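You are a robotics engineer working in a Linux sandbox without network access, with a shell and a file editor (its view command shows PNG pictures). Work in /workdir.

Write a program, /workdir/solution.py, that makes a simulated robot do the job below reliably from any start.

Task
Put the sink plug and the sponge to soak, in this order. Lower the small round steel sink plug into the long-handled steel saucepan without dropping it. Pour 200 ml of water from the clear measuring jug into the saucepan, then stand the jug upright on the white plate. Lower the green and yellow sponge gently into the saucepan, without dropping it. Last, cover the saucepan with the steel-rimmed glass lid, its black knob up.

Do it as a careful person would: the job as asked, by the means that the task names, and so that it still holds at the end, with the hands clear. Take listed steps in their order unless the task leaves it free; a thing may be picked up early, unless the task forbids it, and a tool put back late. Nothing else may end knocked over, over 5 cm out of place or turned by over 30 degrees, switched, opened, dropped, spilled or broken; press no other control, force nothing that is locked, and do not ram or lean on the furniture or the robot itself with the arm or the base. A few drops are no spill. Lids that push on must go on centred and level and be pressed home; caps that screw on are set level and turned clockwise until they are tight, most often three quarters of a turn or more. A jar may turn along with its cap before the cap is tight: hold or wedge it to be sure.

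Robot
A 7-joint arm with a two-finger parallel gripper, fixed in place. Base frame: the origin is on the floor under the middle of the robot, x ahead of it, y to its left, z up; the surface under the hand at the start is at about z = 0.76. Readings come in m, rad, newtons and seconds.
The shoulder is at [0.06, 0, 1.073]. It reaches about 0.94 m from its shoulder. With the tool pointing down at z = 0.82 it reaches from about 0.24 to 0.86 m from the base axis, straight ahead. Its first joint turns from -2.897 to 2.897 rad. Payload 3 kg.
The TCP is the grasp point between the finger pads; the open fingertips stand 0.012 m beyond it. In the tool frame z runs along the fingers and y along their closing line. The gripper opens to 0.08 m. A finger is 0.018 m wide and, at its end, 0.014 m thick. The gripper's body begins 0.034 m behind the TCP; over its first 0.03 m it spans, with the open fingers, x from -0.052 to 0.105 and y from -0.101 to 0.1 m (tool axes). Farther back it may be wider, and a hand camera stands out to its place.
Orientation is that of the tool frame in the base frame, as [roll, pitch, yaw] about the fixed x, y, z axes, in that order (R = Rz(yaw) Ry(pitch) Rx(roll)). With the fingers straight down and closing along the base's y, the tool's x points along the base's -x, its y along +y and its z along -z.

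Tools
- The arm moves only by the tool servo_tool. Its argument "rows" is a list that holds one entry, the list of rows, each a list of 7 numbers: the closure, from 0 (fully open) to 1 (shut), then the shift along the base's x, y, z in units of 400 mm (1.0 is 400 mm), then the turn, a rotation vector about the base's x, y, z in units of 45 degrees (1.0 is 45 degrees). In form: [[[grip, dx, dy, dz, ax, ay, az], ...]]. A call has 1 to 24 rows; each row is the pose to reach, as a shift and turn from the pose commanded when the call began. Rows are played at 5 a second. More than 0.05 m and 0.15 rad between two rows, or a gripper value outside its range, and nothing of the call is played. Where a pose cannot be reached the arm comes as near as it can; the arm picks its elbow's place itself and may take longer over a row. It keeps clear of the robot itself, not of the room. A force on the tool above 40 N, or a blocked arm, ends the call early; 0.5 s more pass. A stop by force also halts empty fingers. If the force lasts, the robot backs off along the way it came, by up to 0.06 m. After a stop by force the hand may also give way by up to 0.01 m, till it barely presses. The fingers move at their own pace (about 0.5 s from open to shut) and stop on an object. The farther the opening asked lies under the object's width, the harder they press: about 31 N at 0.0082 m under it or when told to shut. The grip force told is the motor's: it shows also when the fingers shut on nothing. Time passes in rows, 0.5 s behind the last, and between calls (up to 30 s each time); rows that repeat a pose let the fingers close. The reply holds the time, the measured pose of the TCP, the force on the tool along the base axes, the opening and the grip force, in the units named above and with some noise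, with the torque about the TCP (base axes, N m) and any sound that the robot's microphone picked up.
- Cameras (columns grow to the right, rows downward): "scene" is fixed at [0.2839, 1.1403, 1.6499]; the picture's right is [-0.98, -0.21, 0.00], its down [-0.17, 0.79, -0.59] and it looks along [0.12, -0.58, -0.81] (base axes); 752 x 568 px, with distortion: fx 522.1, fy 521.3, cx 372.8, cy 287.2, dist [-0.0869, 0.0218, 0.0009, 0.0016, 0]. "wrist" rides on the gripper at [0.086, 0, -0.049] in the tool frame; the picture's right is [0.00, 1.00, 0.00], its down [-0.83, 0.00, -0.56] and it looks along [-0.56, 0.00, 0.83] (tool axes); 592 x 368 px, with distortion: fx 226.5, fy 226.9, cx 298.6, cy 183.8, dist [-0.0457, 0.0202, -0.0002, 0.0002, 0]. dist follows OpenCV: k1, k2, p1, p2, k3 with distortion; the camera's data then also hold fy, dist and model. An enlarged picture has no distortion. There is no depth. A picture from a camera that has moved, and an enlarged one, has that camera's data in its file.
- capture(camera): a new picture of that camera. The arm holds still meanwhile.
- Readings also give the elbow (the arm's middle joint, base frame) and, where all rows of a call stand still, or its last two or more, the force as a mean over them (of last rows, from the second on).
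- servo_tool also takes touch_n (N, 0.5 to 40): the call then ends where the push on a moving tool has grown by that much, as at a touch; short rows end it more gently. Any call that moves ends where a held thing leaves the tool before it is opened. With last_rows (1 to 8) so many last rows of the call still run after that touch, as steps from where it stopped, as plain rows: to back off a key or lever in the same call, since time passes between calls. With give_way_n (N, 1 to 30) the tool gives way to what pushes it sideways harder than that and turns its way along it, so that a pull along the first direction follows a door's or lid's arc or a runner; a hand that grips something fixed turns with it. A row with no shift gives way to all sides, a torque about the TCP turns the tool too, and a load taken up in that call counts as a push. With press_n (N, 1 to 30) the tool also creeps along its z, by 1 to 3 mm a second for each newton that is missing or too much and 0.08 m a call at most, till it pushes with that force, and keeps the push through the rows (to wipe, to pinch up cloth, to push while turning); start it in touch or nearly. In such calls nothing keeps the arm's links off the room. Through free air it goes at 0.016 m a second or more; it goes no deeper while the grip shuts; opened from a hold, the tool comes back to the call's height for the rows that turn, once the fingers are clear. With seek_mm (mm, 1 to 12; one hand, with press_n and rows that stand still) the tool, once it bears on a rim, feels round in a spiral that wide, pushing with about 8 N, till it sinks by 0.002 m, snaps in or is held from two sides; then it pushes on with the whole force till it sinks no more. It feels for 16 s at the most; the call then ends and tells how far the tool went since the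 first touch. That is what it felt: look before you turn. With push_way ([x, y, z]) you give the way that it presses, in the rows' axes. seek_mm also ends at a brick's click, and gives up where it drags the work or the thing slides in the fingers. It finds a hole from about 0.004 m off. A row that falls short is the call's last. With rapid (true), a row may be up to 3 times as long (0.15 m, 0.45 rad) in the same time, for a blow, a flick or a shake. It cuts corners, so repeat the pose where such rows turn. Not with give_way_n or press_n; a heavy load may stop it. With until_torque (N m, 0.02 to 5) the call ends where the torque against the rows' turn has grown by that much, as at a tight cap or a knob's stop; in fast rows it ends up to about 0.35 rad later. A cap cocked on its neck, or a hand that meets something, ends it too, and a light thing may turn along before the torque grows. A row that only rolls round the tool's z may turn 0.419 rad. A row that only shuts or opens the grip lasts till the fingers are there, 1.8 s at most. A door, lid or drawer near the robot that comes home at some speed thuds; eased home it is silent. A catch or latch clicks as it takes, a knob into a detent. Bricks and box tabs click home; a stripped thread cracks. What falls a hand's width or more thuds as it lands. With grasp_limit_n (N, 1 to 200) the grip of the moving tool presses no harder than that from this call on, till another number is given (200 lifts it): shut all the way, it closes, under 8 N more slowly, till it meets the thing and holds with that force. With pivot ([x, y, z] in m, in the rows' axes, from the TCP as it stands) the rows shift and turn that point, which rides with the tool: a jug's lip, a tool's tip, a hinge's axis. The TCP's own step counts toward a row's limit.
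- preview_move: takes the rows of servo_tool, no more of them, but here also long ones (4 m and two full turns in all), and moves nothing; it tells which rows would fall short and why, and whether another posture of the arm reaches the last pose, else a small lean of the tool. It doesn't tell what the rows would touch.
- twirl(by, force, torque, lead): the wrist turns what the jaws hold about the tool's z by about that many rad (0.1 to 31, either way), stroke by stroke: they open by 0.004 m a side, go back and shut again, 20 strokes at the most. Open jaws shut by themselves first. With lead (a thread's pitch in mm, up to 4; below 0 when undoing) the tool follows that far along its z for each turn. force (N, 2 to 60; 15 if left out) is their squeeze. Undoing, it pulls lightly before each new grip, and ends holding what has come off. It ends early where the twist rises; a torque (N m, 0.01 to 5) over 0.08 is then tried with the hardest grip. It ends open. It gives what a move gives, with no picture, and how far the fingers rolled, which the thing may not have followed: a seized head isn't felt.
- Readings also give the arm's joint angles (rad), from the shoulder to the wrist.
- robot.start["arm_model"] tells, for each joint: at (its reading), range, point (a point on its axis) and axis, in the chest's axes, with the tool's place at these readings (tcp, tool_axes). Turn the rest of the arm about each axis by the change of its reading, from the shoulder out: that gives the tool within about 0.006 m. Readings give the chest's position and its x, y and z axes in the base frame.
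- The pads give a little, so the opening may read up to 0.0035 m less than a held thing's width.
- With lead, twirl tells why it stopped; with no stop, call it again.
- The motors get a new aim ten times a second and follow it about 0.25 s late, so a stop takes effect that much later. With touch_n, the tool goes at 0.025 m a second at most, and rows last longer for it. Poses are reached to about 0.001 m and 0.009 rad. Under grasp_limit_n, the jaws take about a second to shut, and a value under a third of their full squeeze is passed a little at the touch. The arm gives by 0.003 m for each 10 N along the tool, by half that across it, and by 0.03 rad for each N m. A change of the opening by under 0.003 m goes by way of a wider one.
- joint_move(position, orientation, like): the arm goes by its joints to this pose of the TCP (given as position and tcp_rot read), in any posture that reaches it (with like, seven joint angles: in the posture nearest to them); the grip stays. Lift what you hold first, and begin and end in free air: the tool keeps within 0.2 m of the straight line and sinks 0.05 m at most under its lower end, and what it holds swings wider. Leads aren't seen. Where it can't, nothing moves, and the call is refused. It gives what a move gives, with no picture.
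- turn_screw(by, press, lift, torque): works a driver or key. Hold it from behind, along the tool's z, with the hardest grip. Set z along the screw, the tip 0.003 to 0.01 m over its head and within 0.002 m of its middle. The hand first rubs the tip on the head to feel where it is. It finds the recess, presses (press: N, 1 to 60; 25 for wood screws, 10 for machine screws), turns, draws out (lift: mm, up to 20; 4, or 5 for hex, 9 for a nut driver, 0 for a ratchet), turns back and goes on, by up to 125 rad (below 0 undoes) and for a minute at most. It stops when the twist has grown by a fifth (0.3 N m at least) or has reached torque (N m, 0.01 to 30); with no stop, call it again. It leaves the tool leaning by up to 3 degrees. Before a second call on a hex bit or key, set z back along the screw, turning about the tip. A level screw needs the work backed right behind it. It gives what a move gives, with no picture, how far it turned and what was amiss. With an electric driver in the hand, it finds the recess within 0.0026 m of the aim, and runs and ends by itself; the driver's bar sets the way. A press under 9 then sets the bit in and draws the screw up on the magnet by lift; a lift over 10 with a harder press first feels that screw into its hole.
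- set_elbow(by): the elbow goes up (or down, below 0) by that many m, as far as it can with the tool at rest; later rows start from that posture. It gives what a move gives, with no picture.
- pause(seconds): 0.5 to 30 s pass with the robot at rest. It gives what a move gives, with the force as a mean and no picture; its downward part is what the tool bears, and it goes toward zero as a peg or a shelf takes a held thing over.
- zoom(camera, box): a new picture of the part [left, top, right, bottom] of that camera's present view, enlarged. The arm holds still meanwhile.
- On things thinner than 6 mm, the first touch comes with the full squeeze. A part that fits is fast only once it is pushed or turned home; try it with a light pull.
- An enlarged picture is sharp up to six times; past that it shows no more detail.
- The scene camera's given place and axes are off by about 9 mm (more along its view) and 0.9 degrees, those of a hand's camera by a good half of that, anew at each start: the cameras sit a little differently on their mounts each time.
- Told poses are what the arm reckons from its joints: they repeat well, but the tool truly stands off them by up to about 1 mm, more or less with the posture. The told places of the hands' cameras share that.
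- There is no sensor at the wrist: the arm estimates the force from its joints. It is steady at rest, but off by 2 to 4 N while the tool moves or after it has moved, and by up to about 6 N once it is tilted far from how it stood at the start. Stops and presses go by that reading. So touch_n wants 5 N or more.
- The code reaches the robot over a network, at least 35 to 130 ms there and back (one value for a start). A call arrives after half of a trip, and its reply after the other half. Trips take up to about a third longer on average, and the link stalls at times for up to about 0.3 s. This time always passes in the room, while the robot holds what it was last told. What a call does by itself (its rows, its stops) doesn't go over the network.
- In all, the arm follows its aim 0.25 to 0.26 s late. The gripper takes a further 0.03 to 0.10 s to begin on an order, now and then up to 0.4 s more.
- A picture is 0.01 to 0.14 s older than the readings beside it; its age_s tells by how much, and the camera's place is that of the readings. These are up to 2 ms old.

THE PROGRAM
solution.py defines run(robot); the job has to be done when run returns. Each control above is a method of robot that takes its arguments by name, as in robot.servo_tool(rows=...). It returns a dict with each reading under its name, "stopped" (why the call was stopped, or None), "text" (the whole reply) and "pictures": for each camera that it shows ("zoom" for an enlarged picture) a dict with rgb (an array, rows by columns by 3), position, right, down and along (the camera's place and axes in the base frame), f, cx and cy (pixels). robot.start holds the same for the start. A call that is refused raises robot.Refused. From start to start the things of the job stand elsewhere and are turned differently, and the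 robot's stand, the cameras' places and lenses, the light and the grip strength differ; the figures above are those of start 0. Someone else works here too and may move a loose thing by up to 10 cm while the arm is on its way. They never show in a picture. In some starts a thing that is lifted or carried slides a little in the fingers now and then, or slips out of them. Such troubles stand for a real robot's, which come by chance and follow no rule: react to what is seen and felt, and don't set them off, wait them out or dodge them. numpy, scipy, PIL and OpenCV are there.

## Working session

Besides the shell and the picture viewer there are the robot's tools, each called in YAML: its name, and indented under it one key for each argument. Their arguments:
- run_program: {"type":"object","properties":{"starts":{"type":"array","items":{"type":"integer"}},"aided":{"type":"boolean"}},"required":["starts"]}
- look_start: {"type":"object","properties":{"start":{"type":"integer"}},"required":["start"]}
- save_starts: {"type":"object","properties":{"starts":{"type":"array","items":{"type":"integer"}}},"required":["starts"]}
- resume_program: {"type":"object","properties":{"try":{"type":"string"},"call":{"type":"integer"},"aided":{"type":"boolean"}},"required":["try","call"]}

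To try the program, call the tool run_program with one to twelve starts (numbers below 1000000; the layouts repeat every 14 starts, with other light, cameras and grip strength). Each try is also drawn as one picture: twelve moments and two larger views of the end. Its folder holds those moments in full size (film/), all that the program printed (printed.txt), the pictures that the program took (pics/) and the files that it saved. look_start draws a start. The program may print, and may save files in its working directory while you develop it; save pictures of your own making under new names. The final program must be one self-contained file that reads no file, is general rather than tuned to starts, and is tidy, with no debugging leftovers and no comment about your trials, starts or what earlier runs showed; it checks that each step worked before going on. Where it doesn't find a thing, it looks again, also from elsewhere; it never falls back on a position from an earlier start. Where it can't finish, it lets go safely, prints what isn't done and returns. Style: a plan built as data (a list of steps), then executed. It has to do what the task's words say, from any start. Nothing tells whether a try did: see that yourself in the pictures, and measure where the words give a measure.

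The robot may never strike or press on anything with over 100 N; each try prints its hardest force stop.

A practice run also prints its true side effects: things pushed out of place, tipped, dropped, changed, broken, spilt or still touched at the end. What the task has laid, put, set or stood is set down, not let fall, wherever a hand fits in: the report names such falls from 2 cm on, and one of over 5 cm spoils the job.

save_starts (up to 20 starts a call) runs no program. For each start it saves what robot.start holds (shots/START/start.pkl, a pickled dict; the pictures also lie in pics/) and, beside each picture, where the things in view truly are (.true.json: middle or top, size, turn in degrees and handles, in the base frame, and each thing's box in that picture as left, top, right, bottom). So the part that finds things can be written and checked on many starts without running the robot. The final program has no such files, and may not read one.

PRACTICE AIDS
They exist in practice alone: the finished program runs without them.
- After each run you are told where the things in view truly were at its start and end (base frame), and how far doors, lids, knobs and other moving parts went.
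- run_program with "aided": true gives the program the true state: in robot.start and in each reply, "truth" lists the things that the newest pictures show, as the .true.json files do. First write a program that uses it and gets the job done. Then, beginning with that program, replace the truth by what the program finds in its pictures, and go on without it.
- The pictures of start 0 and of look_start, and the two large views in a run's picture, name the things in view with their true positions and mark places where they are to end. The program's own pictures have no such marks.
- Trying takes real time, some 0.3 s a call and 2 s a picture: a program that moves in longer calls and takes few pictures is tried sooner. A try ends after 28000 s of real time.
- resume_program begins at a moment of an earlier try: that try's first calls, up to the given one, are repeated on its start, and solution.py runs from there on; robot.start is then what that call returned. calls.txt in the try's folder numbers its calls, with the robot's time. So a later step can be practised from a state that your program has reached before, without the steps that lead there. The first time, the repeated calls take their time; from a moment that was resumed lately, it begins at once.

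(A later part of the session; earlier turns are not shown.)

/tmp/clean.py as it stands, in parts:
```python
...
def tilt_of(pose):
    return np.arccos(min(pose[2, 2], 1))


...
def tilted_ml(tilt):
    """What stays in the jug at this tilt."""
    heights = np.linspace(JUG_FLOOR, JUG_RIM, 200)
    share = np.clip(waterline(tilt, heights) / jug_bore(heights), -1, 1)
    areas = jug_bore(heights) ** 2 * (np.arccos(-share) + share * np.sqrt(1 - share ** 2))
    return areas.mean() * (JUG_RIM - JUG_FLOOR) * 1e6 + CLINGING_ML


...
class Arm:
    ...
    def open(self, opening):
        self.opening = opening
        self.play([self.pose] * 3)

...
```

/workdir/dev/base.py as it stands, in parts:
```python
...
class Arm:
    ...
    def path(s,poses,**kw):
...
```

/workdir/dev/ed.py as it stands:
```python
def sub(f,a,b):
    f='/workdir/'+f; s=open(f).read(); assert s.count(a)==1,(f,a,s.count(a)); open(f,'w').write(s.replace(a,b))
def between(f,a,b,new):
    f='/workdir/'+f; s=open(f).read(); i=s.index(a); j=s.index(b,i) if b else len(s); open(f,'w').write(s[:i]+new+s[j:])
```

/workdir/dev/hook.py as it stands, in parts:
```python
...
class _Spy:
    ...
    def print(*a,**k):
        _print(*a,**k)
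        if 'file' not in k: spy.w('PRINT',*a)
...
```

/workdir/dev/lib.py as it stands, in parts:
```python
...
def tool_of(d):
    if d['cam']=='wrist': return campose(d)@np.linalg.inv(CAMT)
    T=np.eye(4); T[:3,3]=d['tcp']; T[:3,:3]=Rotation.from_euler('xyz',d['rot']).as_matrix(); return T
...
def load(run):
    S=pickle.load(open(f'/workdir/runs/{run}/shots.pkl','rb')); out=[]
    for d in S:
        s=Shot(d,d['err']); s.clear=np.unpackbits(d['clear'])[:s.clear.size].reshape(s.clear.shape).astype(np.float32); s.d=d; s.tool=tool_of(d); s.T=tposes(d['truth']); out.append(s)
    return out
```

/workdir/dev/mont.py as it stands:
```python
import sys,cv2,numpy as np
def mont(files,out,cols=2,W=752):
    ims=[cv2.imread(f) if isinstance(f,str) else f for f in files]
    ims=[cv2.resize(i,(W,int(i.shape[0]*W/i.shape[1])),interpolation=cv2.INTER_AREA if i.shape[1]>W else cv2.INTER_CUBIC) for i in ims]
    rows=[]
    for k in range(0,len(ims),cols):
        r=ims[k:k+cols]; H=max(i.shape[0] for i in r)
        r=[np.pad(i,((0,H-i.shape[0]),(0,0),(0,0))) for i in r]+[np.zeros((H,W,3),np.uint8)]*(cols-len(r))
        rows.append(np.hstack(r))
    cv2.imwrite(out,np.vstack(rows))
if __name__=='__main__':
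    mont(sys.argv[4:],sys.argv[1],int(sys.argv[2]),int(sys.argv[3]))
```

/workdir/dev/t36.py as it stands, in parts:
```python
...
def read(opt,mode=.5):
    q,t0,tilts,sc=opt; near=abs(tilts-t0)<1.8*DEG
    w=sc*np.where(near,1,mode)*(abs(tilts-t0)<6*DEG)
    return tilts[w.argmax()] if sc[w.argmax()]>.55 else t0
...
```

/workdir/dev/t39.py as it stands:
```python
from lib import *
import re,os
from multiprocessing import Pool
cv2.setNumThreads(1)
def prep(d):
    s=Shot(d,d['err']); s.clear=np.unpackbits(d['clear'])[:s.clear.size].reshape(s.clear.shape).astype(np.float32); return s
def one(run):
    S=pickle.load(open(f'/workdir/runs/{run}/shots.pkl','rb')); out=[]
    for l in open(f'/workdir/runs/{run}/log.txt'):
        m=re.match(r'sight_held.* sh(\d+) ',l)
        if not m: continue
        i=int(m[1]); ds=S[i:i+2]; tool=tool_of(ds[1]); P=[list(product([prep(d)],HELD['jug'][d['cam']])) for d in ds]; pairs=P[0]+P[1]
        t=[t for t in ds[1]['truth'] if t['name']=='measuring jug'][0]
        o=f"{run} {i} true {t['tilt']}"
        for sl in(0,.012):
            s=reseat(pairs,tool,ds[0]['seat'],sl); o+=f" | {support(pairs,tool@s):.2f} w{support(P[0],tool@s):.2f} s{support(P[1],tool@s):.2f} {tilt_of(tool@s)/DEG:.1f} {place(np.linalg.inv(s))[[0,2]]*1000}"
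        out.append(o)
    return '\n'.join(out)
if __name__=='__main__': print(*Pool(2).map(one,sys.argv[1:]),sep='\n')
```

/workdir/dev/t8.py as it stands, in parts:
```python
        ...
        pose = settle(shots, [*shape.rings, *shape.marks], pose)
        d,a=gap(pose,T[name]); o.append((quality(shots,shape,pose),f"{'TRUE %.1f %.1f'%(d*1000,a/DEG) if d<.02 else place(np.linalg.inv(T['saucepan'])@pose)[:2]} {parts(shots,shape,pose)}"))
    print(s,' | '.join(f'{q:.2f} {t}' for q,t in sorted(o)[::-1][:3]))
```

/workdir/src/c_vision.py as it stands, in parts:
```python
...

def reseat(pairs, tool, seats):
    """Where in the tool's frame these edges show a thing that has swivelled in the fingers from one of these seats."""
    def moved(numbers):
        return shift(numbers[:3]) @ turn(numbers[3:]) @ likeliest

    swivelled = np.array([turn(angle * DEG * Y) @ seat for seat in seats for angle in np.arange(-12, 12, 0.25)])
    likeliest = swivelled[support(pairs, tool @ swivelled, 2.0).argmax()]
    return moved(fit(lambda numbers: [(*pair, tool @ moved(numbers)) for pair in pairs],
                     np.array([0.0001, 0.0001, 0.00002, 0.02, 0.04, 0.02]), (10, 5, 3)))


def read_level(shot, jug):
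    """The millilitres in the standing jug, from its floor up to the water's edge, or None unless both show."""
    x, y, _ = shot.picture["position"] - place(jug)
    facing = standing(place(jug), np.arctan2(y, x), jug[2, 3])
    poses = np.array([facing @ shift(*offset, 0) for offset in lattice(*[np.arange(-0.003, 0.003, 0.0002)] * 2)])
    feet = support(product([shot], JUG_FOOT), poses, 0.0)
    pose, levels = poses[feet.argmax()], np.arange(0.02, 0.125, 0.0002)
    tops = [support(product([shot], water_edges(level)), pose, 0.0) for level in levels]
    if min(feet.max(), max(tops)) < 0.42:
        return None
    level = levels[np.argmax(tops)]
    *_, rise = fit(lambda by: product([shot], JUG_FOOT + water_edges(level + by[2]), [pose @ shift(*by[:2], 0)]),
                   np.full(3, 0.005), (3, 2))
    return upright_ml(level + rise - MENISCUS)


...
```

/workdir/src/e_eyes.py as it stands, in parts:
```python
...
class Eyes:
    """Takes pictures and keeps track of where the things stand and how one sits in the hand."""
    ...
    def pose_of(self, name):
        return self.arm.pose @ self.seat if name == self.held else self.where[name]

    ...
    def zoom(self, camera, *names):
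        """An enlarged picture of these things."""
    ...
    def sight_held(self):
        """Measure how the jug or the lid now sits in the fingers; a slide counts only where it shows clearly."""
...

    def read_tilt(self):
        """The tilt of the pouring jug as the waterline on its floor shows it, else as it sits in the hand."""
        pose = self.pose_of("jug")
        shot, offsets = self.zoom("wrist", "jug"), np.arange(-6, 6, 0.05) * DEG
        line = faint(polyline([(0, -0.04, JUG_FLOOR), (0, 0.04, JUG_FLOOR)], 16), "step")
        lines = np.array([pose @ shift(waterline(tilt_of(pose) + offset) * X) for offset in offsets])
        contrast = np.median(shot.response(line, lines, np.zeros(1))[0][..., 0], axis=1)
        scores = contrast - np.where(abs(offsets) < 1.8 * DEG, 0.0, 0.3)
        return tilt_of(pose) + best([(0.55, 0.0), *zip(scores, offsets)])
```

```bash
cd /workdir/dev && cat > t42.py <<'EOF'
import lib
from lib import *
import re,os,inspect
from multiprocessing import Pool
from types import SimpleNamespace as NS
from t39 import prep
W={**{f'024_start{k}':v for k,v in zip(range(51,63),(241,253,257,261,251,261,256,261,245,257,262,264))},**{f'026_start{k}':v for k,v in zip((51,59,69,70,71,72,74,77,78,79),(270,243,257,258,259,254,260,260,262,253))}}
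src=open('/workdir/src/c_vision.py').read(); src=src[src.index('def reseat('):src.index('def read_level(')]
V=['0.0001, 0.0001, 0.00002','0.00003, 0.00003, 0.00003','0.00003, 0.0001, 0.00002','0.00001, 0.0001, 0.00001']
def one(run):
    S=pickle.load(open(f'/workdir/runs/{run}/shots.pkl','rb')); row=[]; P={}
    for v in V:
        exec(src.replace(V[0],v),lib.__dict__)
        e=Eyes.__new__(Eyes); e.held='jug'; e.seat=None; left=999
        for l in open(f'/workdir/runs/{run}/log.txt'):
            if m:=re.match(r'sight_held.* sh(\d+) ',l):
                i=int(m[1]); e.arm=NS(pose=tool_of(S[i+1])); it=(P.get(j) or P.setdefault(j,prep(S[j])) for j in range(i,i+3)); e.zoom=lambda *a:next(it)
                if e.seat is None: e.seat=S[i]['seat']
                e.sight_held()
            if l.startswith('read_tilt'): left=min(left,tilted_ml(e.read_tilt())); byseat=tilted_ml(tilt_of(e.pose_of('jug')))
            if 'Poured' in l: break
        row.append([left-(W[run]-160),byseat-(W[run]-160)])
    return row
if __name__=='__main__':
    R=np.array(Pool(2).map(one,list(W),1)); np.set_printoptions(precision=1)
    for k,v in enumerate(V):
        print(v)
        for n,e in(('water',R[:,k,0]),('seat',R[:,k,1]),('mean',R[:,k].mean(1))): print('  ',n,'%.1f %.1f'%(e.mean(),e.std()),np.round(e).astype(int))
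EOF
time python t42.py
```

```text
0.0001, 0.0001, 0.00002
   water -0.6 6.8 [  1   2  -5  -3   5   3  14   2  -1  -8   2  -9 -15   2   6 -10  -4 -11  -5   6   8   5]
   seat 5.0 9.7 [  8  10 -10   4  10   3  29   9   2   2   3   9 -10   6   6 -11  -4  -6   4  10  25  10]
   mean 2.2 7.9 [  4   6  -8   0   8   3  21   6   0  -3   3   0 -12   4   6 -10  -4  -8   0   8  16   8]
0.00003, 0.00003, 0.00003
   water 0.5 5.4 [-4  3  1  0  5  1 -9  2 -6 -6  3 -6 -3  5  9 -5  0  4 -5  7 11  6]
   seat 9.4 6.8 [ 7 12 25  8 10  6  0  9 -1  2  6  9 23 15  9 17  3  9  3 11 19  5]
   mean 5.0 5.0 [ 2  7 13  4  7  3 -5  6 -3 -2  4  2 10 10  9  6  2  6 -1  9 15  6]
0.00003, 0.0001, 0.00002
   water 1.1 6.0 [ -2   1   1   0   5   6  -8   2  -1  -6   3   2   0   6   9 -16   1   4  -5   7  10   6]
   seat 8.9 7.1 [10  8 26  8 10  5  1  9  3  2  6 10 26 13  9 -3  3  9  4 12 19  5]
   mean 5.0 5.6 [  4   5  13   4   8   5  -4   6   1  -2   4   6  13   9   9 -10   2   6  -1  10  15   6]
0.00001, 0.0001, 0.00001
   water 0.9 7.7 [ -2   5   1 -12   5   6  -8   2  -1  -6   3   2   0  10   9 -22   7   4  -5   7  10   7]
   seat 9.5 7.9 [ 10  13  26  10  10   5   1   9   3   2   6  10  26  18   9 -10  13   9   4  12  19   5]
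   mean 5.2 6.9 [  4   9  13  -1   8   5  -4   6   1  -2   4   6  13  14   9 -16  10   6  -1  10  15   6]
real	1m38.531s
user	3m1.224s
sys	0m6.240s
```

```bash
cd /workdir/dev && python - <<'EOF'
from ed import *
sub('src/c_vision.py',"np.array([0.0001, 0.0001, 0.00002, 0.02, 0.04, 0.02])","np.array([3e-5, 3e-5, 3e-5, 0.02, 0.04, 0.02])")
EOF
python t41.py; cd /workdir; cat src/*.py > solution.py; awk 'length>120{print FNR}' solution.py; python -c "import solution"; grep -n "truth\|open(\|pickle" solution.py; md5sum solution.py
```

```text
341
024_start53 26 jug 72 [0.52 1.31 0.86] [ 0.64  6.03 -1.4 ]
024_start51 20 jug 74 [0.55 1.49 1.57] [ 0.69  3.75 -0.32]
026_start51 16 jug 56 [0.51 1.64 0.65] [ 0.65  3.76 -1.08]
024_start53 20 jug 70 [0.47 1.44 0.63] [ 0.63  3.94 -1.13]
026_start70 12 jug 1 [0.48 1.25 0.62] [ 0.65  2.51 -0.44]
024_start51 16 jug 60 [0.57 0.86 0.56] [ 0.73  3.43 -1.3 ]
019_start34 41 jug 1 [0.54 5.25 1.51] [0.73 9.34 1.87]
024_start53 29 jug 2 [0.47 2.41 0.25] [ 0.73  4.66 -1.34]
tight err mm [1.2  2.26 5.25]
tight tilt [-3.   -0.71  0.12  0.85  1.58]
gain after a 7 mm slide [0.02 0.09 0.14 0.19] err tight [6.65 8.65] loose [1.7  4.15]
687:    def open(self, opening):
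986:            arm.open(grasp.opening)
1019:        self.arm.open(opening)
105f9946825e4d5f585b8241711f22fc  solution.py
```

run_program:
  starts: [1008,1009,1010,1011,1012,1013,1014,1015,1016,1017,1018,1019]

```text
start 1008: the program ran to its end; ended at 248 s after 165 calls; force stops 0; side effects: none; picture: runs/027_start1008/film.png
truly, at the start (base frame, m): plug middle [0.554, 0.335, 0.773], turned -164.0 degrees; saucepan middle [0.483, 0.6, 0.809], turned 0.0 degrees; measuring jug middle [0.171, 0.427, 0.832], turned 133.0 degrees; side plate middle [0.25, 0.84, 0.77], turned 0.0 degrees; sponge middle [0.443, 0.371, 0.776]; saucepan lid middle [0.753, 0.366, 0.789], turned -99.0 degrees; storage jar lid middle [0.055, 0.615, 0.894], turned 12.0 degrees
truly, at the end (base frame, m): plug middle [0.377, 0.561, 0.778], turned -156.0 degrees; saucepan middle [0.483, 0.6, 0.809], turned 0.0 degrees; measuring jug middle [0.249, 0.825, 0.839], turned -91.0 degrees; side plate middle [0.25, 0.84, 0.77], turned 0.0 degrees; sponge middle [0.406, 0.61, 0.785]; saucepan lid middle [0.401, 0.6, 0.876], turned -69.0 degrees; storage jar lid middle [0.055, 0.615, 0.894], turned 12.0 degrees; big grinder jar middle [0.577, 0.85, 0.833], turned 0.0 degrees; storage jar middle [0.055, 0.615, 0.829], turned 12.0 degrees
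truly, parts that move: dial turns from 0 (shut) to 355 (open) degrees: 0 at the start, 0 to 0 on the way, 0 at the end; mixer speed dial turns from 0 (shut) to 120 (open) degrees: 0 at the start, 0 to 0 on the way, 0 at the end; kitchen scale tare button slides from 0 (shut) to 2 (open) mm: -0 at the start, -0 to -0 on the way, -0 at the end
Setback in 'lower the plug into the saucepan': the plug is not where the hand went.
Setback in 'lower the plug into the saucepan': the plug is not where the hand went.
The jug holds about 301 ml.
Setback in 'pour 200 ml into the saucepan': the saucepan is not to be seen.
Poured about 199 ml.
All steps are done.

start 1009: the program ran to its end; ended at 229 s after 141 calls; force stops 0; side effects: none; picture: runs/027_start1009/film.png
truly, at the start (base frame, m): plug middle [0.259, 0.393, 0.773], turned -33.0 degrees; saucepan middle [0.433, 0.65, 0.809], turned 0.0 degrees; measuring jug middle [0.175, 0.67, 0.832], turned 0.0 degrees; side plate middle [0.298, 0.875, 0.77], turned -76.0 degrees; sponge middle [0.108, 0.481, 0.776]; saucepan lid middle [0.555, 0.419, 0.789], turned 88.0 degrees
truly, at the end (base frame, m): plug middle [0.328, 0.61, 0.778], turned -43.0 degrees; saucepan middle [0.433, 0.65, 0.809], turned 0.0 degrees; measuring jug middle [0.3, 0.86, 0.839], turned -81.0 degrees; side plate middle [0.298, 0.875, 0.77], turned -76.0 degrees; sponge middle [0.355, 0.661, 0.784]; saucepan lid middle [0.35, 0.651, 0.875], turned 117.0 degrees; storage jar lid middle [0.005, 0.665, 0.894], turned 12.0 degrees; big grinder jar middle [0.527, 0.9, 0.833], turned 0.0 degrees; storage jar middle [0.005, 0.665, 0.829], turned 12.0 degrees
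truly, parts that move: dial turns from 0 (shut) to 355 (open) degrees: 0 at the start, 0 to 0 on the way, 0 at the end; mixer speed dial turns from 0 (shut) to 120 (open) degrees: 0 at the start, 0 to 0 on the way, 0 at the end
The jug holds about 292 ml.
Poured about 195 ml.
Setback in 'cover the saucepan with the lid': the lid is not where the hand went.
All steps are done.

start 1010: the program ran to its end; ended at 204 s after 129 calls; force stops 0; side effects: none; picture: runs/027_start1010/film.png
truly, at the start (base frame, m): plug middle [0.238, 0.295, 0.773], turned -5.0 degrees; saucepan middle [0.533, 0.55, 0.809], turned 0.0 degrees; measuring jug middle [0.275, 0.57, 0.832], turned 0.0 degrees; side plate middle [0.34, 0.76, 0.77], turned 179.0 degrees; sponge middle [0.133, 0.393, 0.776]; saucepan lid middle [0.863, 0.319, 0.789], turned -141.0 degrees
truly, at the end (base frame, m): plug middle [0.43, 0.509, 0.778], turned -12.0 degrees; saucepan middle [0.533, 0.55, 0.809], turned 0.0 degrees; measuring jug middle [0.348, 0.747, 0.839], turned -60.0 degrees; side plate middle [0.34, 0.76, 0.77], turned 179.0 degrees; sponge middle [0.456, 0.562, 0.785]; saucepan lid middle [0.451, 0.551, 0.875], turned -109.0 degrees; storage jar lid middle [0.105, 0.565, 0.894], turned 12.0 degrees; big grinder jar middle [0.627, 0.8, 0.833], turned 0.0 degrees; storage jar middle [0.105, 0.565, 0.829], turned 12.0 degrees
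truly, parts that move: kitchen scale tare button slides from 0 (shut) to 2 (open) mm: -0 at the start, -0 to -0 on the way, -0 at the end; dial turns from 0 (shut) to 355 (open) degrees: 0 at the start, 0 to 0 on the way, 0 at the end; mixer speed dial turns from 0 (shut) to 120 (open) degrees: 0 at the start, 0 to 0 on the way, 0 at the end; mixer pulse button slides from 0 (shut) to 4 (open) mm: -0 at the start, -0 to -0 on the way, -0 at the end
The jug holds about 300 ml.
Poured about 198 ml.
All steps are done.

start 1011: the program ran to its end; ended at 200 s after 125 calls; force stops 0; side effects: none; picture: runs/027_start1011/film.png
truly, at the start (base frame, m): plug middle [0.248, 0.383, 0.773], turned 80.0 degrees; saucepan middle [0.483, 0.65, 0.809], turned 0.0 degrees; measuring jug middle [0.209, 0.618, 0.832], turned -95.0 degrees; side plate middle [0.209, 0.887, 0.77], turned 87.0 degrees; sponge middle [0.078, 0.441, 0.776]; saucepan lid middle [0.643, 0.413, 0.789], turned -79.0 degrees
truly, at the end (base frame, m): plug middle [0.378, 0.61, 0.778], turned 71.0 degrees; saucepan middle [0.483, 0.65, 0.809], turned 0.0 degrees; measuring jug middle [0.208, 0.874, 0.839], turned -89.0 degrees; side plate middle [0.209, 0.887, 0.77], turned 87.0 degrees; sponge middle [0.406, 0.661, 0.785]; saucepan lid middle [0.399, 0.651, 0.875], turned -49.0 degrees; storage jar lid middle [0.055, 0.665, 0.894], turned 12.0 degrees; big grinder jar middle [0.577, 0.9, 0.833], turned 0.0 degrees; storage jar middle [0.055, 0.665, 0.829], turned 12.0 degrees
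truly, parts that move: kitchen scale tare button slides from 0 (shut) to 2 (open) mm: -0 at the start, -0 to -0 on the way, -0 at the end; dial turns from 0 (shut) to 355 (open) degrees: 0 at the start, 0 to 0 on the way, 0 at the end
The jug holds about 299 ml.
Poured about 196 ml.
All steps are done.

start 1012: the program ran to its end; ended at 202 s after 129 calls; force stops 0; side effects: none; picture: runs/027_start1012/film.png
truly, at the start (base frame, m): plug middle [0.465, 0.402, 0.773], turned 24.0 degrees; saucepan middle [0.483, 0.55, 0.809], turned 0.0 degrees; measuring jug middle [0.197, 0.556, 0.832], turned -96.0 degrees; side plate middle [0.297, 0.773, 0.77], turned -88.0 degrees; sponge middle [0.27, 0.391, 0.776]; saucepan lid middle [0.641, 0.318, 0.789], turned -179.0 degrees
truly, at the end (base frame, m): plug middle [0.372, 0.515, 0.778], turned 54.0 degrees; saucepan middle [0.483, 0.55, 0.809], turned 0.0 degrees; measuring jug middle [0.305, 0.76, 0.839], turned -61.0 degrees; side plate middle [0.297, 0.773, 0.77], turned -88.0 degrees; sponge middle [0.405, 0.561, 0.785]; saucepan lid middle [0.399, 0.55, 0.875], turned -147.0 degrees; storage jar lid middle [0.055, 0.565, 0.894], turned 12.0 degrees; big grinder jar middle [0.577, 0.8, 0.833], turned 0.0 degrees; storage jar middle [0.055, 0.565, 0.829], turned 12.0 degrees
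truly, parts that move: dial turns from 0 (shut) to 355 (open) degrees: 0 at the start, 0 to 0 on the way, 0 at the end; mixer speed dial turns from 0 (shut) to 120 (open) degrees: 0 at the start, 0 to 0 on the way, 0 at the end
The jug holds about 299 ml.
Poured about 203 ml.
All steps are done.

start 1013: the program ran to its end; ended at 210 s after 125 calls; force stops 0; side effects: none; picture: runs/027_start1013/film.png
truly, at the start (base frame, m): plug middle [0.562, -0.057, 0.773], turned -39.0 degrees; saucepan middle [0.766, 0.083, 0.809], turned -45.0 degrees; measuring jug middle [0.597, 0.28, 0.832], turned -45.0 degrees; side plate middle [0.771, 0.417, 0.77], turned -45.0 degrees; sponge middle [0.339, 0.221, 0.776]; saucepan lid middle [0.808, -0.261, 0.789], turned 48.0 degrees; storage jar lid middle [0.474, 0.396, 0.894], turned -33.0 degrees; storage jar middle [0.474, 0.396, 0.829], turned -33.0 degrees; teaspoon middle [0.357, 0.527, 0.767], turned 42.0 degrees; spoon middle [0.41, 0.488, 0.769], turned 49.0 degrees; kitchen scale tare button middle [0.239, 0.586, 0.779], slid to -0.0 (shut 0.0, open 0.002); cashew bowl middle [0.484, 0.612, 0.78], turned -45.0 degrees; kitchen scale middle [0.261, 0.686, 0.769], turned -45.0 degrees
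truly, at the end (base frame, m): plug middle [0.666, 0.126, 0.778], turned -13.0 degrees; saucepan middle [0.766, 0.083, 0.809], turned -45.0 degrees; measuring jug middle [0.768, 0.402, 0.839], turned -102.0 degrees; side plate middle [0.771, 0.418, 0.77], turned -45.0 degrees; sponge middle [0.721, 0.146, 0.785]; saucepan lid middle [0.708, 0.141, 0.875], turned 83.0 degrees; storage jar lid middle [0.474, 0.396, 0.894], turned -33.0 degrees; big grinder jar middle [1.009, 0.194, 0.833], turned -45.0 degrees; storage jar middle [0.474, 0.396, 0.829], turned -33.0 degrees
truly, parts that move: kitchen scale tare button slides from 0 (shut) to 2 (open) mm: -0 at the start, -0 to -0 on the way, -0 at the end; dial turns from 0 (shut) to 355 (open) degrees: 0 at the start, 0 to 0 on the way, 0 at the end; mixer speed dial turns from 0 (shut) to 120 (open) degrees: 0 at the start, 0 to 0 on the way, 0 at the end
The jug holds about 301 ml.
Poured about 199 ml.
All steps are done.

start 1014: the program ran to its end; ended at 203 s after 134 calls; force stops 0; side effects: none; picture: runs/027_start1014/film.png
truly, at the start (base frame, m): plug middle [0.232, 0.488, 0.773], turned -80.0 degrees; saucepan middle [0.483, 0.6, 0.809], turned 0.0 degrees; measuring jug middle [0.225, 0.62, 0.832], turned 0.0 degrees; side plate middle [0.284, 0.824, 0.77], turned -106.0 degrees; sponge middle [0.051, 0.476, 0.776]; saucepan lid middle [0.678, 0.395, 0.789], turned -93.0 degrees
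truly, at the end (base frame, m): plug middle [0.378, 0.559, 0.778], turned -48.0 degrees; saucepan middle [0.483, 0.6, 0.809], turned 0.0 degrees; measuring jug middle [0.287, 0.811, 0.839], turned -80.0 degrees; side plate middle [0.284, 0.824, 0.77], turned -106.0 degrees; sponge middle [0.406, 0.61, 0.784]; saucepan lid middle [0.4, 0.601, 0.875], turned -63.0 degrees; storage jar lid middle [0.055, 0.615, 0.894], turned 12.0 degrees; big grinder jar middle [0.577, 0.85, 0.833], turned 0.0 degrees; storage jar middle [0.055, 0.615, 0.829], turned 12.0 degrees
truly, parts that move: dial turns from 0 (shut) to 355 (open) degrees: 0 at the start, 0 to 0 on the way, 0 at the end; mixer speed dial turns from 0 (shut) to 120 (open) degrees: 0 at the start, 0 to 0 on the way, 0 at the end; mixer pulse button slides from 0 (shut) to 4 (open) mm: -0 at the start, -0 to -0 on the way, -0 at the end
Setback in 'lower the plug into the saucepan': the plug is not where the hand went.
Setback in 'lower the plug into the saucepan': the plug is not where the hand went.
The jug holds about 298 ml.
Poured about 197 ml.
All steps are done.

start 1015: the program ran to its end; ended at 221 s after 143 calls; force stops 0; side effects: none; picture: runs/027_start1015/film.png
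truly, at the start (base frame, m): plug middle [0.384, 0.385, 0.773], turned 173.0 degrees; saucepan middle [0.483, 0.55, 0.809], turned 0.0 degrees; measuring jug middle [0.225, 0.57, 0.832], turned 0.0 degrees; side plate middle [0.222, 0.777, 0.77], turned 178.0 degrees; sponge middle [0.252, 0.37, 0.776]; saucepan lid middle [0.599, 0.348, 0.789], turned -96.0 degrees; storage jar lid middle [0.055, 0.565, 0.894], turned 12.0 degrees; storage jar middle [0.055, 0.565, 0.829], turned 12.0 degrees; spoon middle [-0.055, 0.585, 0.769], turned 94.0 degrees; teaspoon middle [-0.12, 0.575, 0.767], turned 87.0 degrees
truly, at the end (base frame, m): plug middle [0.381, 0.513, 0.778], turned -118.0 degrees; saucepan middle [0.483, 0.55, 0.809], turned 0.0 degrees; measuring jug middle [0.23, 0.767, 0.839], turned -48.0 degrees; side plate middle [0.222, 0.777, 0.77], turned 177.0 degrees; sponge middle [0.408, 0.56, 0.785]; saucepan lid middle [0.4, 0.551, 0.875], turned -70.0 degrees; big grinder jar lid pin middle [0.641, 0.798, 0.903], slid to -0.0 (shut 0.0, open 0.003); storage jar lid middle [0.055, 0.565, 0.894], turned 12.0 degrees; big grinder jar middle [0.577, 0.8, 0.833], turned 0.0 degrees; storage jar middle [0.055, 0.565, 0.829], turned 12.0 degrees
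truly, parts that move: dial turns from 0 (shut) to 355 (open) degrees: 0 at the start, 0 to 0 on the way, 0 at the end; mixer speed dial turns from 0 (shut) to 120 (open) degrees: 0 at the start, 0 to 0 on the way, 0 at the end; big grinder jar lid pin slides from 0 (shut) to 3 (open) mm: -0 at the start, -0 to -0 on the way, -0 at the end
The jug holds about 306 ml.
Poured about 197 ml.
Setback in 'cover the saucepan with the lid': the lid is not where the hand went.
All steps are done.

start 1016: the program ran to its end; ended at 218 s after 130 calls; force stops 0; side effects: none; picture: runs/027_start1016/film.png
truly, at the start (base frame, m): plug middle [0.348, -0.471, 0.773], turned 23.0 degrees; saucepan middle [0.6, -0.433, 0.809], turned -90.0 degrees; measuring jug middle [0.62, -0.175, 0.832], turned -90.0 degrees; side plate middle [0.811, -0.235, 0.77], turned 92.0 degrees; sponge middle [0.314, -0.225, 0.776]; saucepan lid middle [0.352, -0.754, 0.789], turned 4.0 degrees; storage jar lid middle [0.615, -0.005, 0.894], turned -78.0 degrees; storage jar middle [0.615, -0.005, 0.829], turned -78.0 degrees
truly, at the end (base frame, m): plug middle [0.56, -0.328, 0.778], turned 43.0 degrees; saucepan middle [0.6, -0.433, 0.809], turned -90.0 degrees; measuring jug middle [0.802, -0.246, 0.839], turned -130.0 degrees; side plate middle [0.811, -0.235, 0.77], turned 92.0 degrees; sponge middle [0.612, -0.358, 0.785]; saucepan lid middle [0.6, -0.351, 0.875], turned 42.0 degrees; storage jar lid middle [0.615, -0.005, 0.894], turned -78.0 degrees; big grinder jar middle [0.85, -0.527, 0.833], turned -90.0 degrees; storage jar middle [0.615, -0.005, 0.829], turned -78.0 degrees
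truly, parts that move: dial turns from 0 (shut) to 355 (open) degrees: 0 at the start, 0 to 0 on the way, 0 at the end; mixer speed dial turns from 0 (shut) to 120 (open) degrees: 0 at the start, 0 to 0 on the way, 0 at the end; small grinder jar beater turns from 0 (shut) to 360 (open) degrees: -0 at the start, -0 to -0 on the way, -0 at the end; mixer pulse button slides from 0 (shut) to 4 (open) mm: -0 at the start, -0 to -0 on the way, -0 at the end
The jug holds about 301 ml.
Poured about 200 ml.
All steps are done.

start 1017: the program ran to its end; ended at 211 s after 132 calls; force stops 0; side effects: spilled 7 ml or g; something was spilt; picture: runs/027_start1017/film.png
truly, at the start (base frame, m): plug middle [0.546, -0.065, 0.773], turned -149.0 degrees; saucepan middle [0.801, 0.047, 0.809], turned -45.0 degrees; measuring jug middle [0.633, 0.244, 0.832], turned -45.0 degrees; side plate middle [0.783, 0.359, 0.77], turned -41.0 degrees; sponge middle [0.433, 0.071, 0.776]; saucepan lid middle [0.815, -0.276, 0.789], turned -41.0 degrees
truly, at the end (base frame, m): plug middle [0.701, 0.085, 0.778], turned -129.0 degrees; saucepan middle [0.801, 0.047, 0.809], turned -45.0 degrees; measuring jug middle [0.781, 0.343, 0.839], turned -100.0 degrees; side plate middle [0.783, 0.359, 0.77], turned -41.0 degrees; sponge middle [0.767, 0.113, 0.781]; saucepan lid middle [0.743, 0.106, 0.875], turned -16.0 degrees; storage jar lid middle [0.509, 0.361, 0.894], turned -33.0 degrees; big grinder jar middle [1.044, 0.158, 0.833], turned -45.0 degrees; storage jar middle [0.509, 0.361, 0.829], turned -33.0 degrees
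truly, parts that move: dial turns from 0 (shut) to 355 (open) degrees: 0 at the start, 0 to 0 on the way, 0 at the end; mixer speed dial turns from 0 (shut) to 120 (open) degrees: 0 at the start, 0 to 0 on the way, 0 at the end; mixer pulse button slides from 0 (shut) to 4 (open) mm: -0 at the start, -0 to -0 on the way, -0 at the end
Setback in 'lower the plug into the saucepan': the plug is not where the hand went.
The jug holds about 301 ml.
Poured about 196 ml.
All steps are done.

start 1018: the program ran to its end; ended at 201 s after 124 calls; force stops 0; side effects: none; picture: runs/027_start1018/film.png
truly, at the start (base frame, m): plug middle [0.523, -0.018, 0.773], turned -67.0 degrees; saucepan middle [0.731, 0.118, 0.809], turned -45.0 degrees; measuring jug middle [0.51, 0.289, 0.832], turned -125.0 degrees; side plate middle [0.702, 0.471, 0.77], turned -137.0 degrees; sponge middle [0.293, 0.229, 0.776]; saucepan lid middle [0.845, -0.259, 0.789], turned 135.0 degrees
truly, at the end (base frame, m): saucepan middle [0.731, 0.118, 0.809], turned -45.0 degrees; measuring jug middle [0.7, 0.454, 0.839], turned -100.0 degrees; side plate middle [0.702, 0.471, 0.77], turned -137.0 degrees; sponge middle [0.685, 0.18, 0.785]; saucepan lid middle [0.673, 0.178, 0.876], turned 166.0 degrees; storage jar lid middle [0.438, 0.432, 0.894], turned -33.0 degrees; big grinder jar middle [0.973, 0.229, 0.833], turned -45.0 degrees; storage jar middle [0.438, 0.432, 0.829], turned -33.0 degrees
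truly, parts that move: kitchen scale tare button slides from 0 (shut) to 2 (open) mm: -0 at the start, -0 to -0 on the way, -0 at the end; dial turns from 0 (shut) to 355 (open) degrees: 0 at the start, 0 to 0 on the way, 0 at the end; mixer speed dial turns from 0 (shut) to 120 (open) degrees: 0 at the start, 0 to 0 on the way, 0 at the end; mixer pulse button slides from 0 (shut) to 4 (open) mm: -0 at the start, -0 to -0 on the way, -0 at the end
The jug holds about 300 ml.
Poured about 197 ml.
All steps are done.

start 1019: the program ran to its end; ended at 185 s after 109 calls; force stops 0; side effects: none; picture: runs/027_start1019/film.png
truly, at the start (base frame, m): plug middle [0.412, 0.291, 0.773], turned -8.0 degrees; saucepan middle [0.483, 0.55, 0.809], turned 0.0 degrees; measuring jug middle [0.225, 0.57, 0.832], turned 0.0 degrees; side plate middle [0.25, 0.79, 0.77], turned 0.0 degrees; sponge middle [0.076, 0.395, 0.776]; saucepan lid middle [0.821, 0.361, 0.789], turned -80.0 degrees
truly, at the end (base frame, m): plug middle [0.379, 0.511, 0.778], turned 1.0 degrees; saucepan middle [0.483, 0.55, 0.809], turned 0.0 degrees; measuring jug middle [0.261, 0.779, 0.839], turned -50.0 degrees; side plate middle [0.25, 0.79, 0.77], turned 0.0 degrees; sponge middle [0.406, 0.56, 0.785]; saucepan lid middle [0.857, 0.413, 0.789], turned -80.0 degrees; dial middle [0.925, 0.57, 0.808], turned to 0.0 degrees (shut 0.0, open 355.0); big grinder jar lid middle [0.746, 0.571, 0.78], turned 20.0 degrees; kitchen timer middle [0.925, 0.57, 0.777], turned -10.0 degrees; small grinder jar lid middle [1.094, 0.62, 0.884], turned 35.0 degrees; mixer speed dial middle [0.856, 0.712, 0.832], turned to 0.0 degrees (shut 0.0, open 120.0)
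truly, parts that move: dial turns from 0 (shut) to 355 (open) degrees: 0 at the start, 0 to 0 on the way, 0 at the end; mixer speed dial turns from 0 (shut) to 120 (open) degrees: 0 at the start, 0 to 0 on the way, 0 at the end; mixer pulse button slides from 0 (shut) to 4 (open) mm: -0 at the start, -0 to -0 on the way, -0 at the end
The jug holds about 300 ml.
Poured about 203 ml.
Setback in 'cover the saucepan with the lid': the lid is not where the hand went.
Setback in 'cover the saucepan with the lid': there is no safe way for the hand.
Setback in 'cover the saucepan with the lid': there is no safe way for the hand.
Setback in 'cover the saucepan with the lid': there is no safe way for the hand.
Setback in 'cover the saucepan with the lid': there is no safe way for the hand.
Setback in 'cover the saucepan with the lid': there is no safe way for the hand.
Setback in 'cover the saucepan with the lid': there is no safe way for the hand.
Setback in 'cover the saucepan with the lid': there is no safe way for the hand.
Not done: cover the saucepan with the lid
```

```bash
cd /workdir && ls runs/027_start1017 runs/027_start1017/pics | grep -v json | tr '\n' ' '; echo; sed -n 50,92p runs/027_start1017/calls.txt | cut -c1-150
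```

```text
runs/027_start1017: calls.txt film film.png pics printed.txt solution.py  runs/027_start1017/pics: 000_scene.png 000_wrist.png 002_wrist.png 005_wrist.png 007_wrist.png 010_wrist.png 011_scene.png 013_wrist.png 014_scene.png 017_wrist.png 018_scene.png 020_wrist.png 021_scene.png 027_wrist.png 029_scene.png 031_wrist.png 032_scene.png 038_zoom.png 041_wrist.png 042_scene.png 043_zoom.png 045_wrist.png 046_scene.png 048_wrist.png 049_scene.png 054_zoom.png 055_zoom.png 058_wrist.png 059_scene.png 061_zoom.png 062_zoom.png 063_wrist.png 065_scene.png 069_zoom.png 070_zoom.png 071_zoom.png 075_zoom.png 076_zoom.png 077_zoom.png 080_zoom.png 081_zoom.png 082_zoom.png 089_zoom.png 090_zoom.png 093_wrist.png 094_scene.png 096_wrist.png 097_scene.png 104_zoom.png 106_wrist.png 107_scene.png 109_wrist.png 110_scene.png 117_wrist.png 118_scene.png 120_wrist.png 121_scene.png 125_zoom.png 128_wrist.png 129_scene.png 131_wrist.png 132_scene.png 138_wrist.png 139_scene.png 140_zoom.png 141_zoom.png 143_wrist.png 144_scene.png 149_zoom.png 
50 89.6 s capture
51 89.7 s capture
52 94.2 s servo_tool
53 94.3 s zoom
54 94.4 s zoom
55 94.9 s capture
56 95.0 s capture
57 99.3 s servo_tool
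58 102.9 s pause
59 103.0 s zoom
60 103.0 s zoom
61 103.5 s zoom
62 105.0 s servo_tool
63 108.6 s pause
64 108.7 s zoom
65 108.8 s zoom
66 109.2 s zoom
67 110.4 s servo_tool
68 114.0 s pause
69 114.0 s zoom
70 114.1 s zoom
71 114.6 s zoom
72 117.8 s servo_tool
73 121.0 s servo_tool
74 123.5 s pause
75 126.1 s pause
76 126.5 s zoom
77 126.6 s zoom
78 132.0 s servo_tool
79 132.1 s capture
80 132.2 s capture
81 135.3 s servo_tool
82 135.5 s capture
83 135.6 s capture
84 138.8 s servo_tool
85 141.1 s servo_tool
86 142.4 s servo_tool
87 143.4 s servo_tool
88 145.6 s servo_tool
89 145.6 s zoom
90 148.5 s joint_move
91 148.6 s capture
92 148.7 s capture
```

```bash
cd /workdir && cat > dev/p.py <<'EOF'
import sys,cv2,glob
sys.path.insert(0,'/workdir/dev')
from mont import mont
ims=[]
for n in sys.argv[4:]:
    f=glob.glob(f'/workdir/runs/{sys.argv[1]}/pics/{int(n):03d}_*.png')[0]; im=cv2.imread(f); cv2.putText(im,n,(5,22),0,.8,(0,255,255),2); ims.append(im)
mont(ims,'/workdir/view/a.png',int(sys.argv[2]),int(sys.argv[3]))
EOF
rm -f view/a.png; python dev/p.py 027_start1017 4 470 62 70 76 90 69 81 117 125
```

```text
(no output)
```

View /workdir/view/a.png

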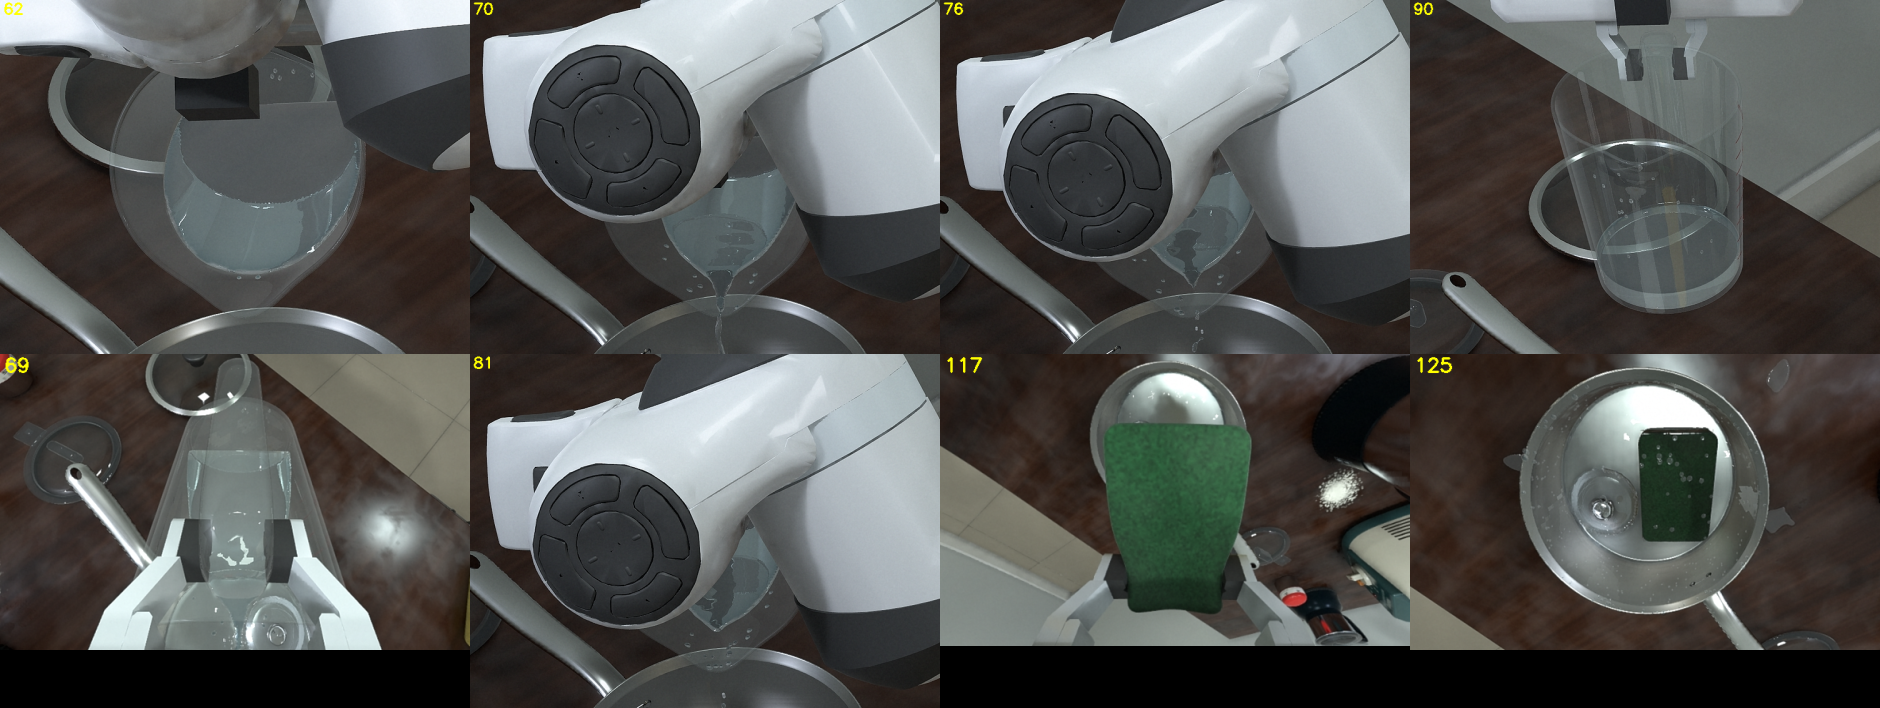

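```bash
cd /workdir && sed -n 96,112p runs/027_start1017/calls.txt | tr '\n' ';'; echo; ls runs/027_start1013/pics | grep zoom.png | tail -4 | tr '\n' ' '; rm -f view/a.png; python dev/p.py 027_start1017 2 700 120 121 125 129; grep -A60 "STEP lower the sponge" runs/025_start65/log.txt | grep "#\|SEAT\|PLACED" | tail -12 | cut -c1-190
```

```text
96 153.2 s servo_tool;97 158.2 s servo_tool;98 161.0 s servo_tool;99 164.6 s servo_tool;100 168.1 s servo_tool;101 168.2 s capture;102 168.3 s capture;103 171.9 s servo_tool;104 171.9 s capture;105 172.0 s capture;106 174.6 s servo_tool;107 176.0 s servo_tool;108 178.9 s servo_tool;109 179.0 s zoom;110 181.8 s joint_move;111 181.8 s capture;112 181.9 s capture;
118_zoom.png 133_zoom.png 134_zoom.png 142_zoom.png   #142 servo_tool n=16 t=252.9 p=[0.7511, 0.0959, 0.9996] rot=[3.14, 0.0, 1.701] F=[0.9, 0.6, -2.6] w=0.0486 4.0 q=[0.34, 0.54, -0.25, 1.51, 0.14, 1.11, 1.5] 
   SEAT sponge [-0.4, 0.6, 0.4] tilt None mine 21.8
   SEAT sponge [-0.4, 0.6, 0.4] tilt None mine 21.8
  #145 servo_tool n=14 t=256.7 p=[0.7518, 0.0963, 0.8413] rot=[-3.14, -0.002, 1.703] F=[0.6, 1.0, -1.3] w=0.0486 4.2 q=[0.31, 0.75, -0.21, 1.58, 0.19, 0.83, 1.47] 
   SEAT sponge [-0.9, 1.0, 1.2] tilt None mine 21.7
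   SEAT sponge [-0.9, 1.0, 1.2] tilt None mine 21.7
  #148 servo_tool n=9 t=259.9 p=[0.7522, 0.0966, 0.8208] rot=[3.142, -0.002, 1.703] F=[1.0, 0.2, -1.4] w=0.0486 4.0 q=[0.31, 0.79, -0.2, 1.57, 0.2, 0.8, 1.46] 
  #149 servo_tool n=3 t=261.3 p=[0.7522, 0.0966, 0.8208] rot=[3.142, -0.002, 1.703] F=[1.1, 0.2, -1.1] w=0.0716 0.0 q=[0.31, 0.79, -0.2, 1.57, 0.2, 0.8, 1.46] 
  #150 servo_tool n=12 t=264.3 p=[0.752, 0.0967, 0.9996] rot=[3.142, 0.0, 1.703] F=[-0.1, -1.0, -2.9] w=0.0716 0.0 q=[0.33, 0.54, -0.24, 1.5, 0.14, 1.12, 1.5] 
   search spongePLACED [67] 0.05 <[0.7601, 0.0982, 0.765] yaw -82.5 tilt 0.0> q=0.97 err [2.1, -10.8, -3.0] true yaw None tilt None
  #152 joint_move n= t=267.3 p=[0.8148, -0.2774, 0.9996] rot=[3.14, 0.171, 2.714] F=[1.0, -0.4, -4.0] w=0.0716 0.1 q=[-0.34, 0.84, -0.02, 1.02, 0.0, 1.1, 0.08] 
  #155 servo_tool n=7 t=270.3 p=[0.8147, -0.2767, 0.8506] rot=[3.141, 0.178, 2.707] F=[1.0, 0.8, -2.8] w=0.0684 0.0 q=[-0.33, 1.01, -0.02, 1.12, 0.01, 0.84, 0.09] 
```

View /workdir/view/a.png

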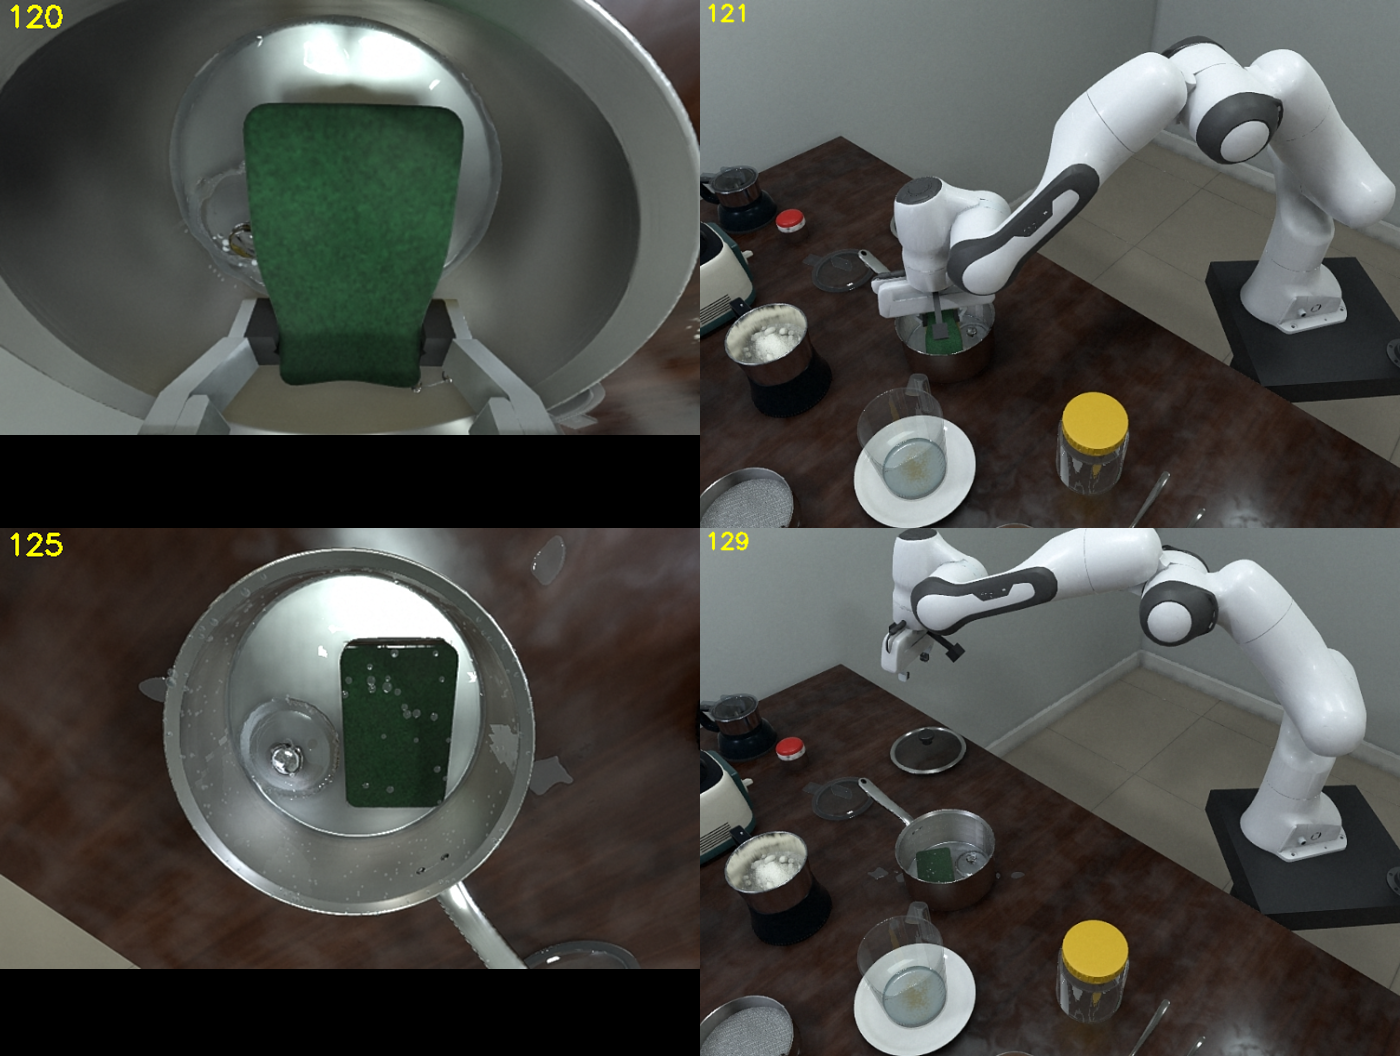

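```bash
cd /workdir && cat > dev/sp.py <<'EOF'
import sys,cv2,glob,numpy as np
sys.path.insert(0,'/workdir/dev')
from mont import mont
ims=[]
for r in sorted(sum((glob.glob(f'/workdir/runs/{p}*') for p in sys.argv[3:]),[])):
    def green(f):
        im=cv2.imread(f).astype(float)+5; h,w=im.shape[:2]; im=im[h//4:-h//4,w//3:-w//3]; return ((im[...,1]>1.25*im[...,2])&(im[...,1]>1.1*im[...,0])).mean()
    fs=sorted(glob.glob(r+'/pics/*zoom.png'))[-4:]; f=next((f for f in fs if green(f)>.1),fs[-1])
    im=cv2.imread(f); cv2.putText(im,r.split('/')[-1],(5,40),0,1.2,(0,255,255),3); ims.append(im)
mont(ims,'/workdir/view/a.png',int(sys.argv[1]),int(sys.argv[2]))
EOF
rm -f view/a.png; python dev/sp.py 4 450 027_
```

```text
(no output)
```

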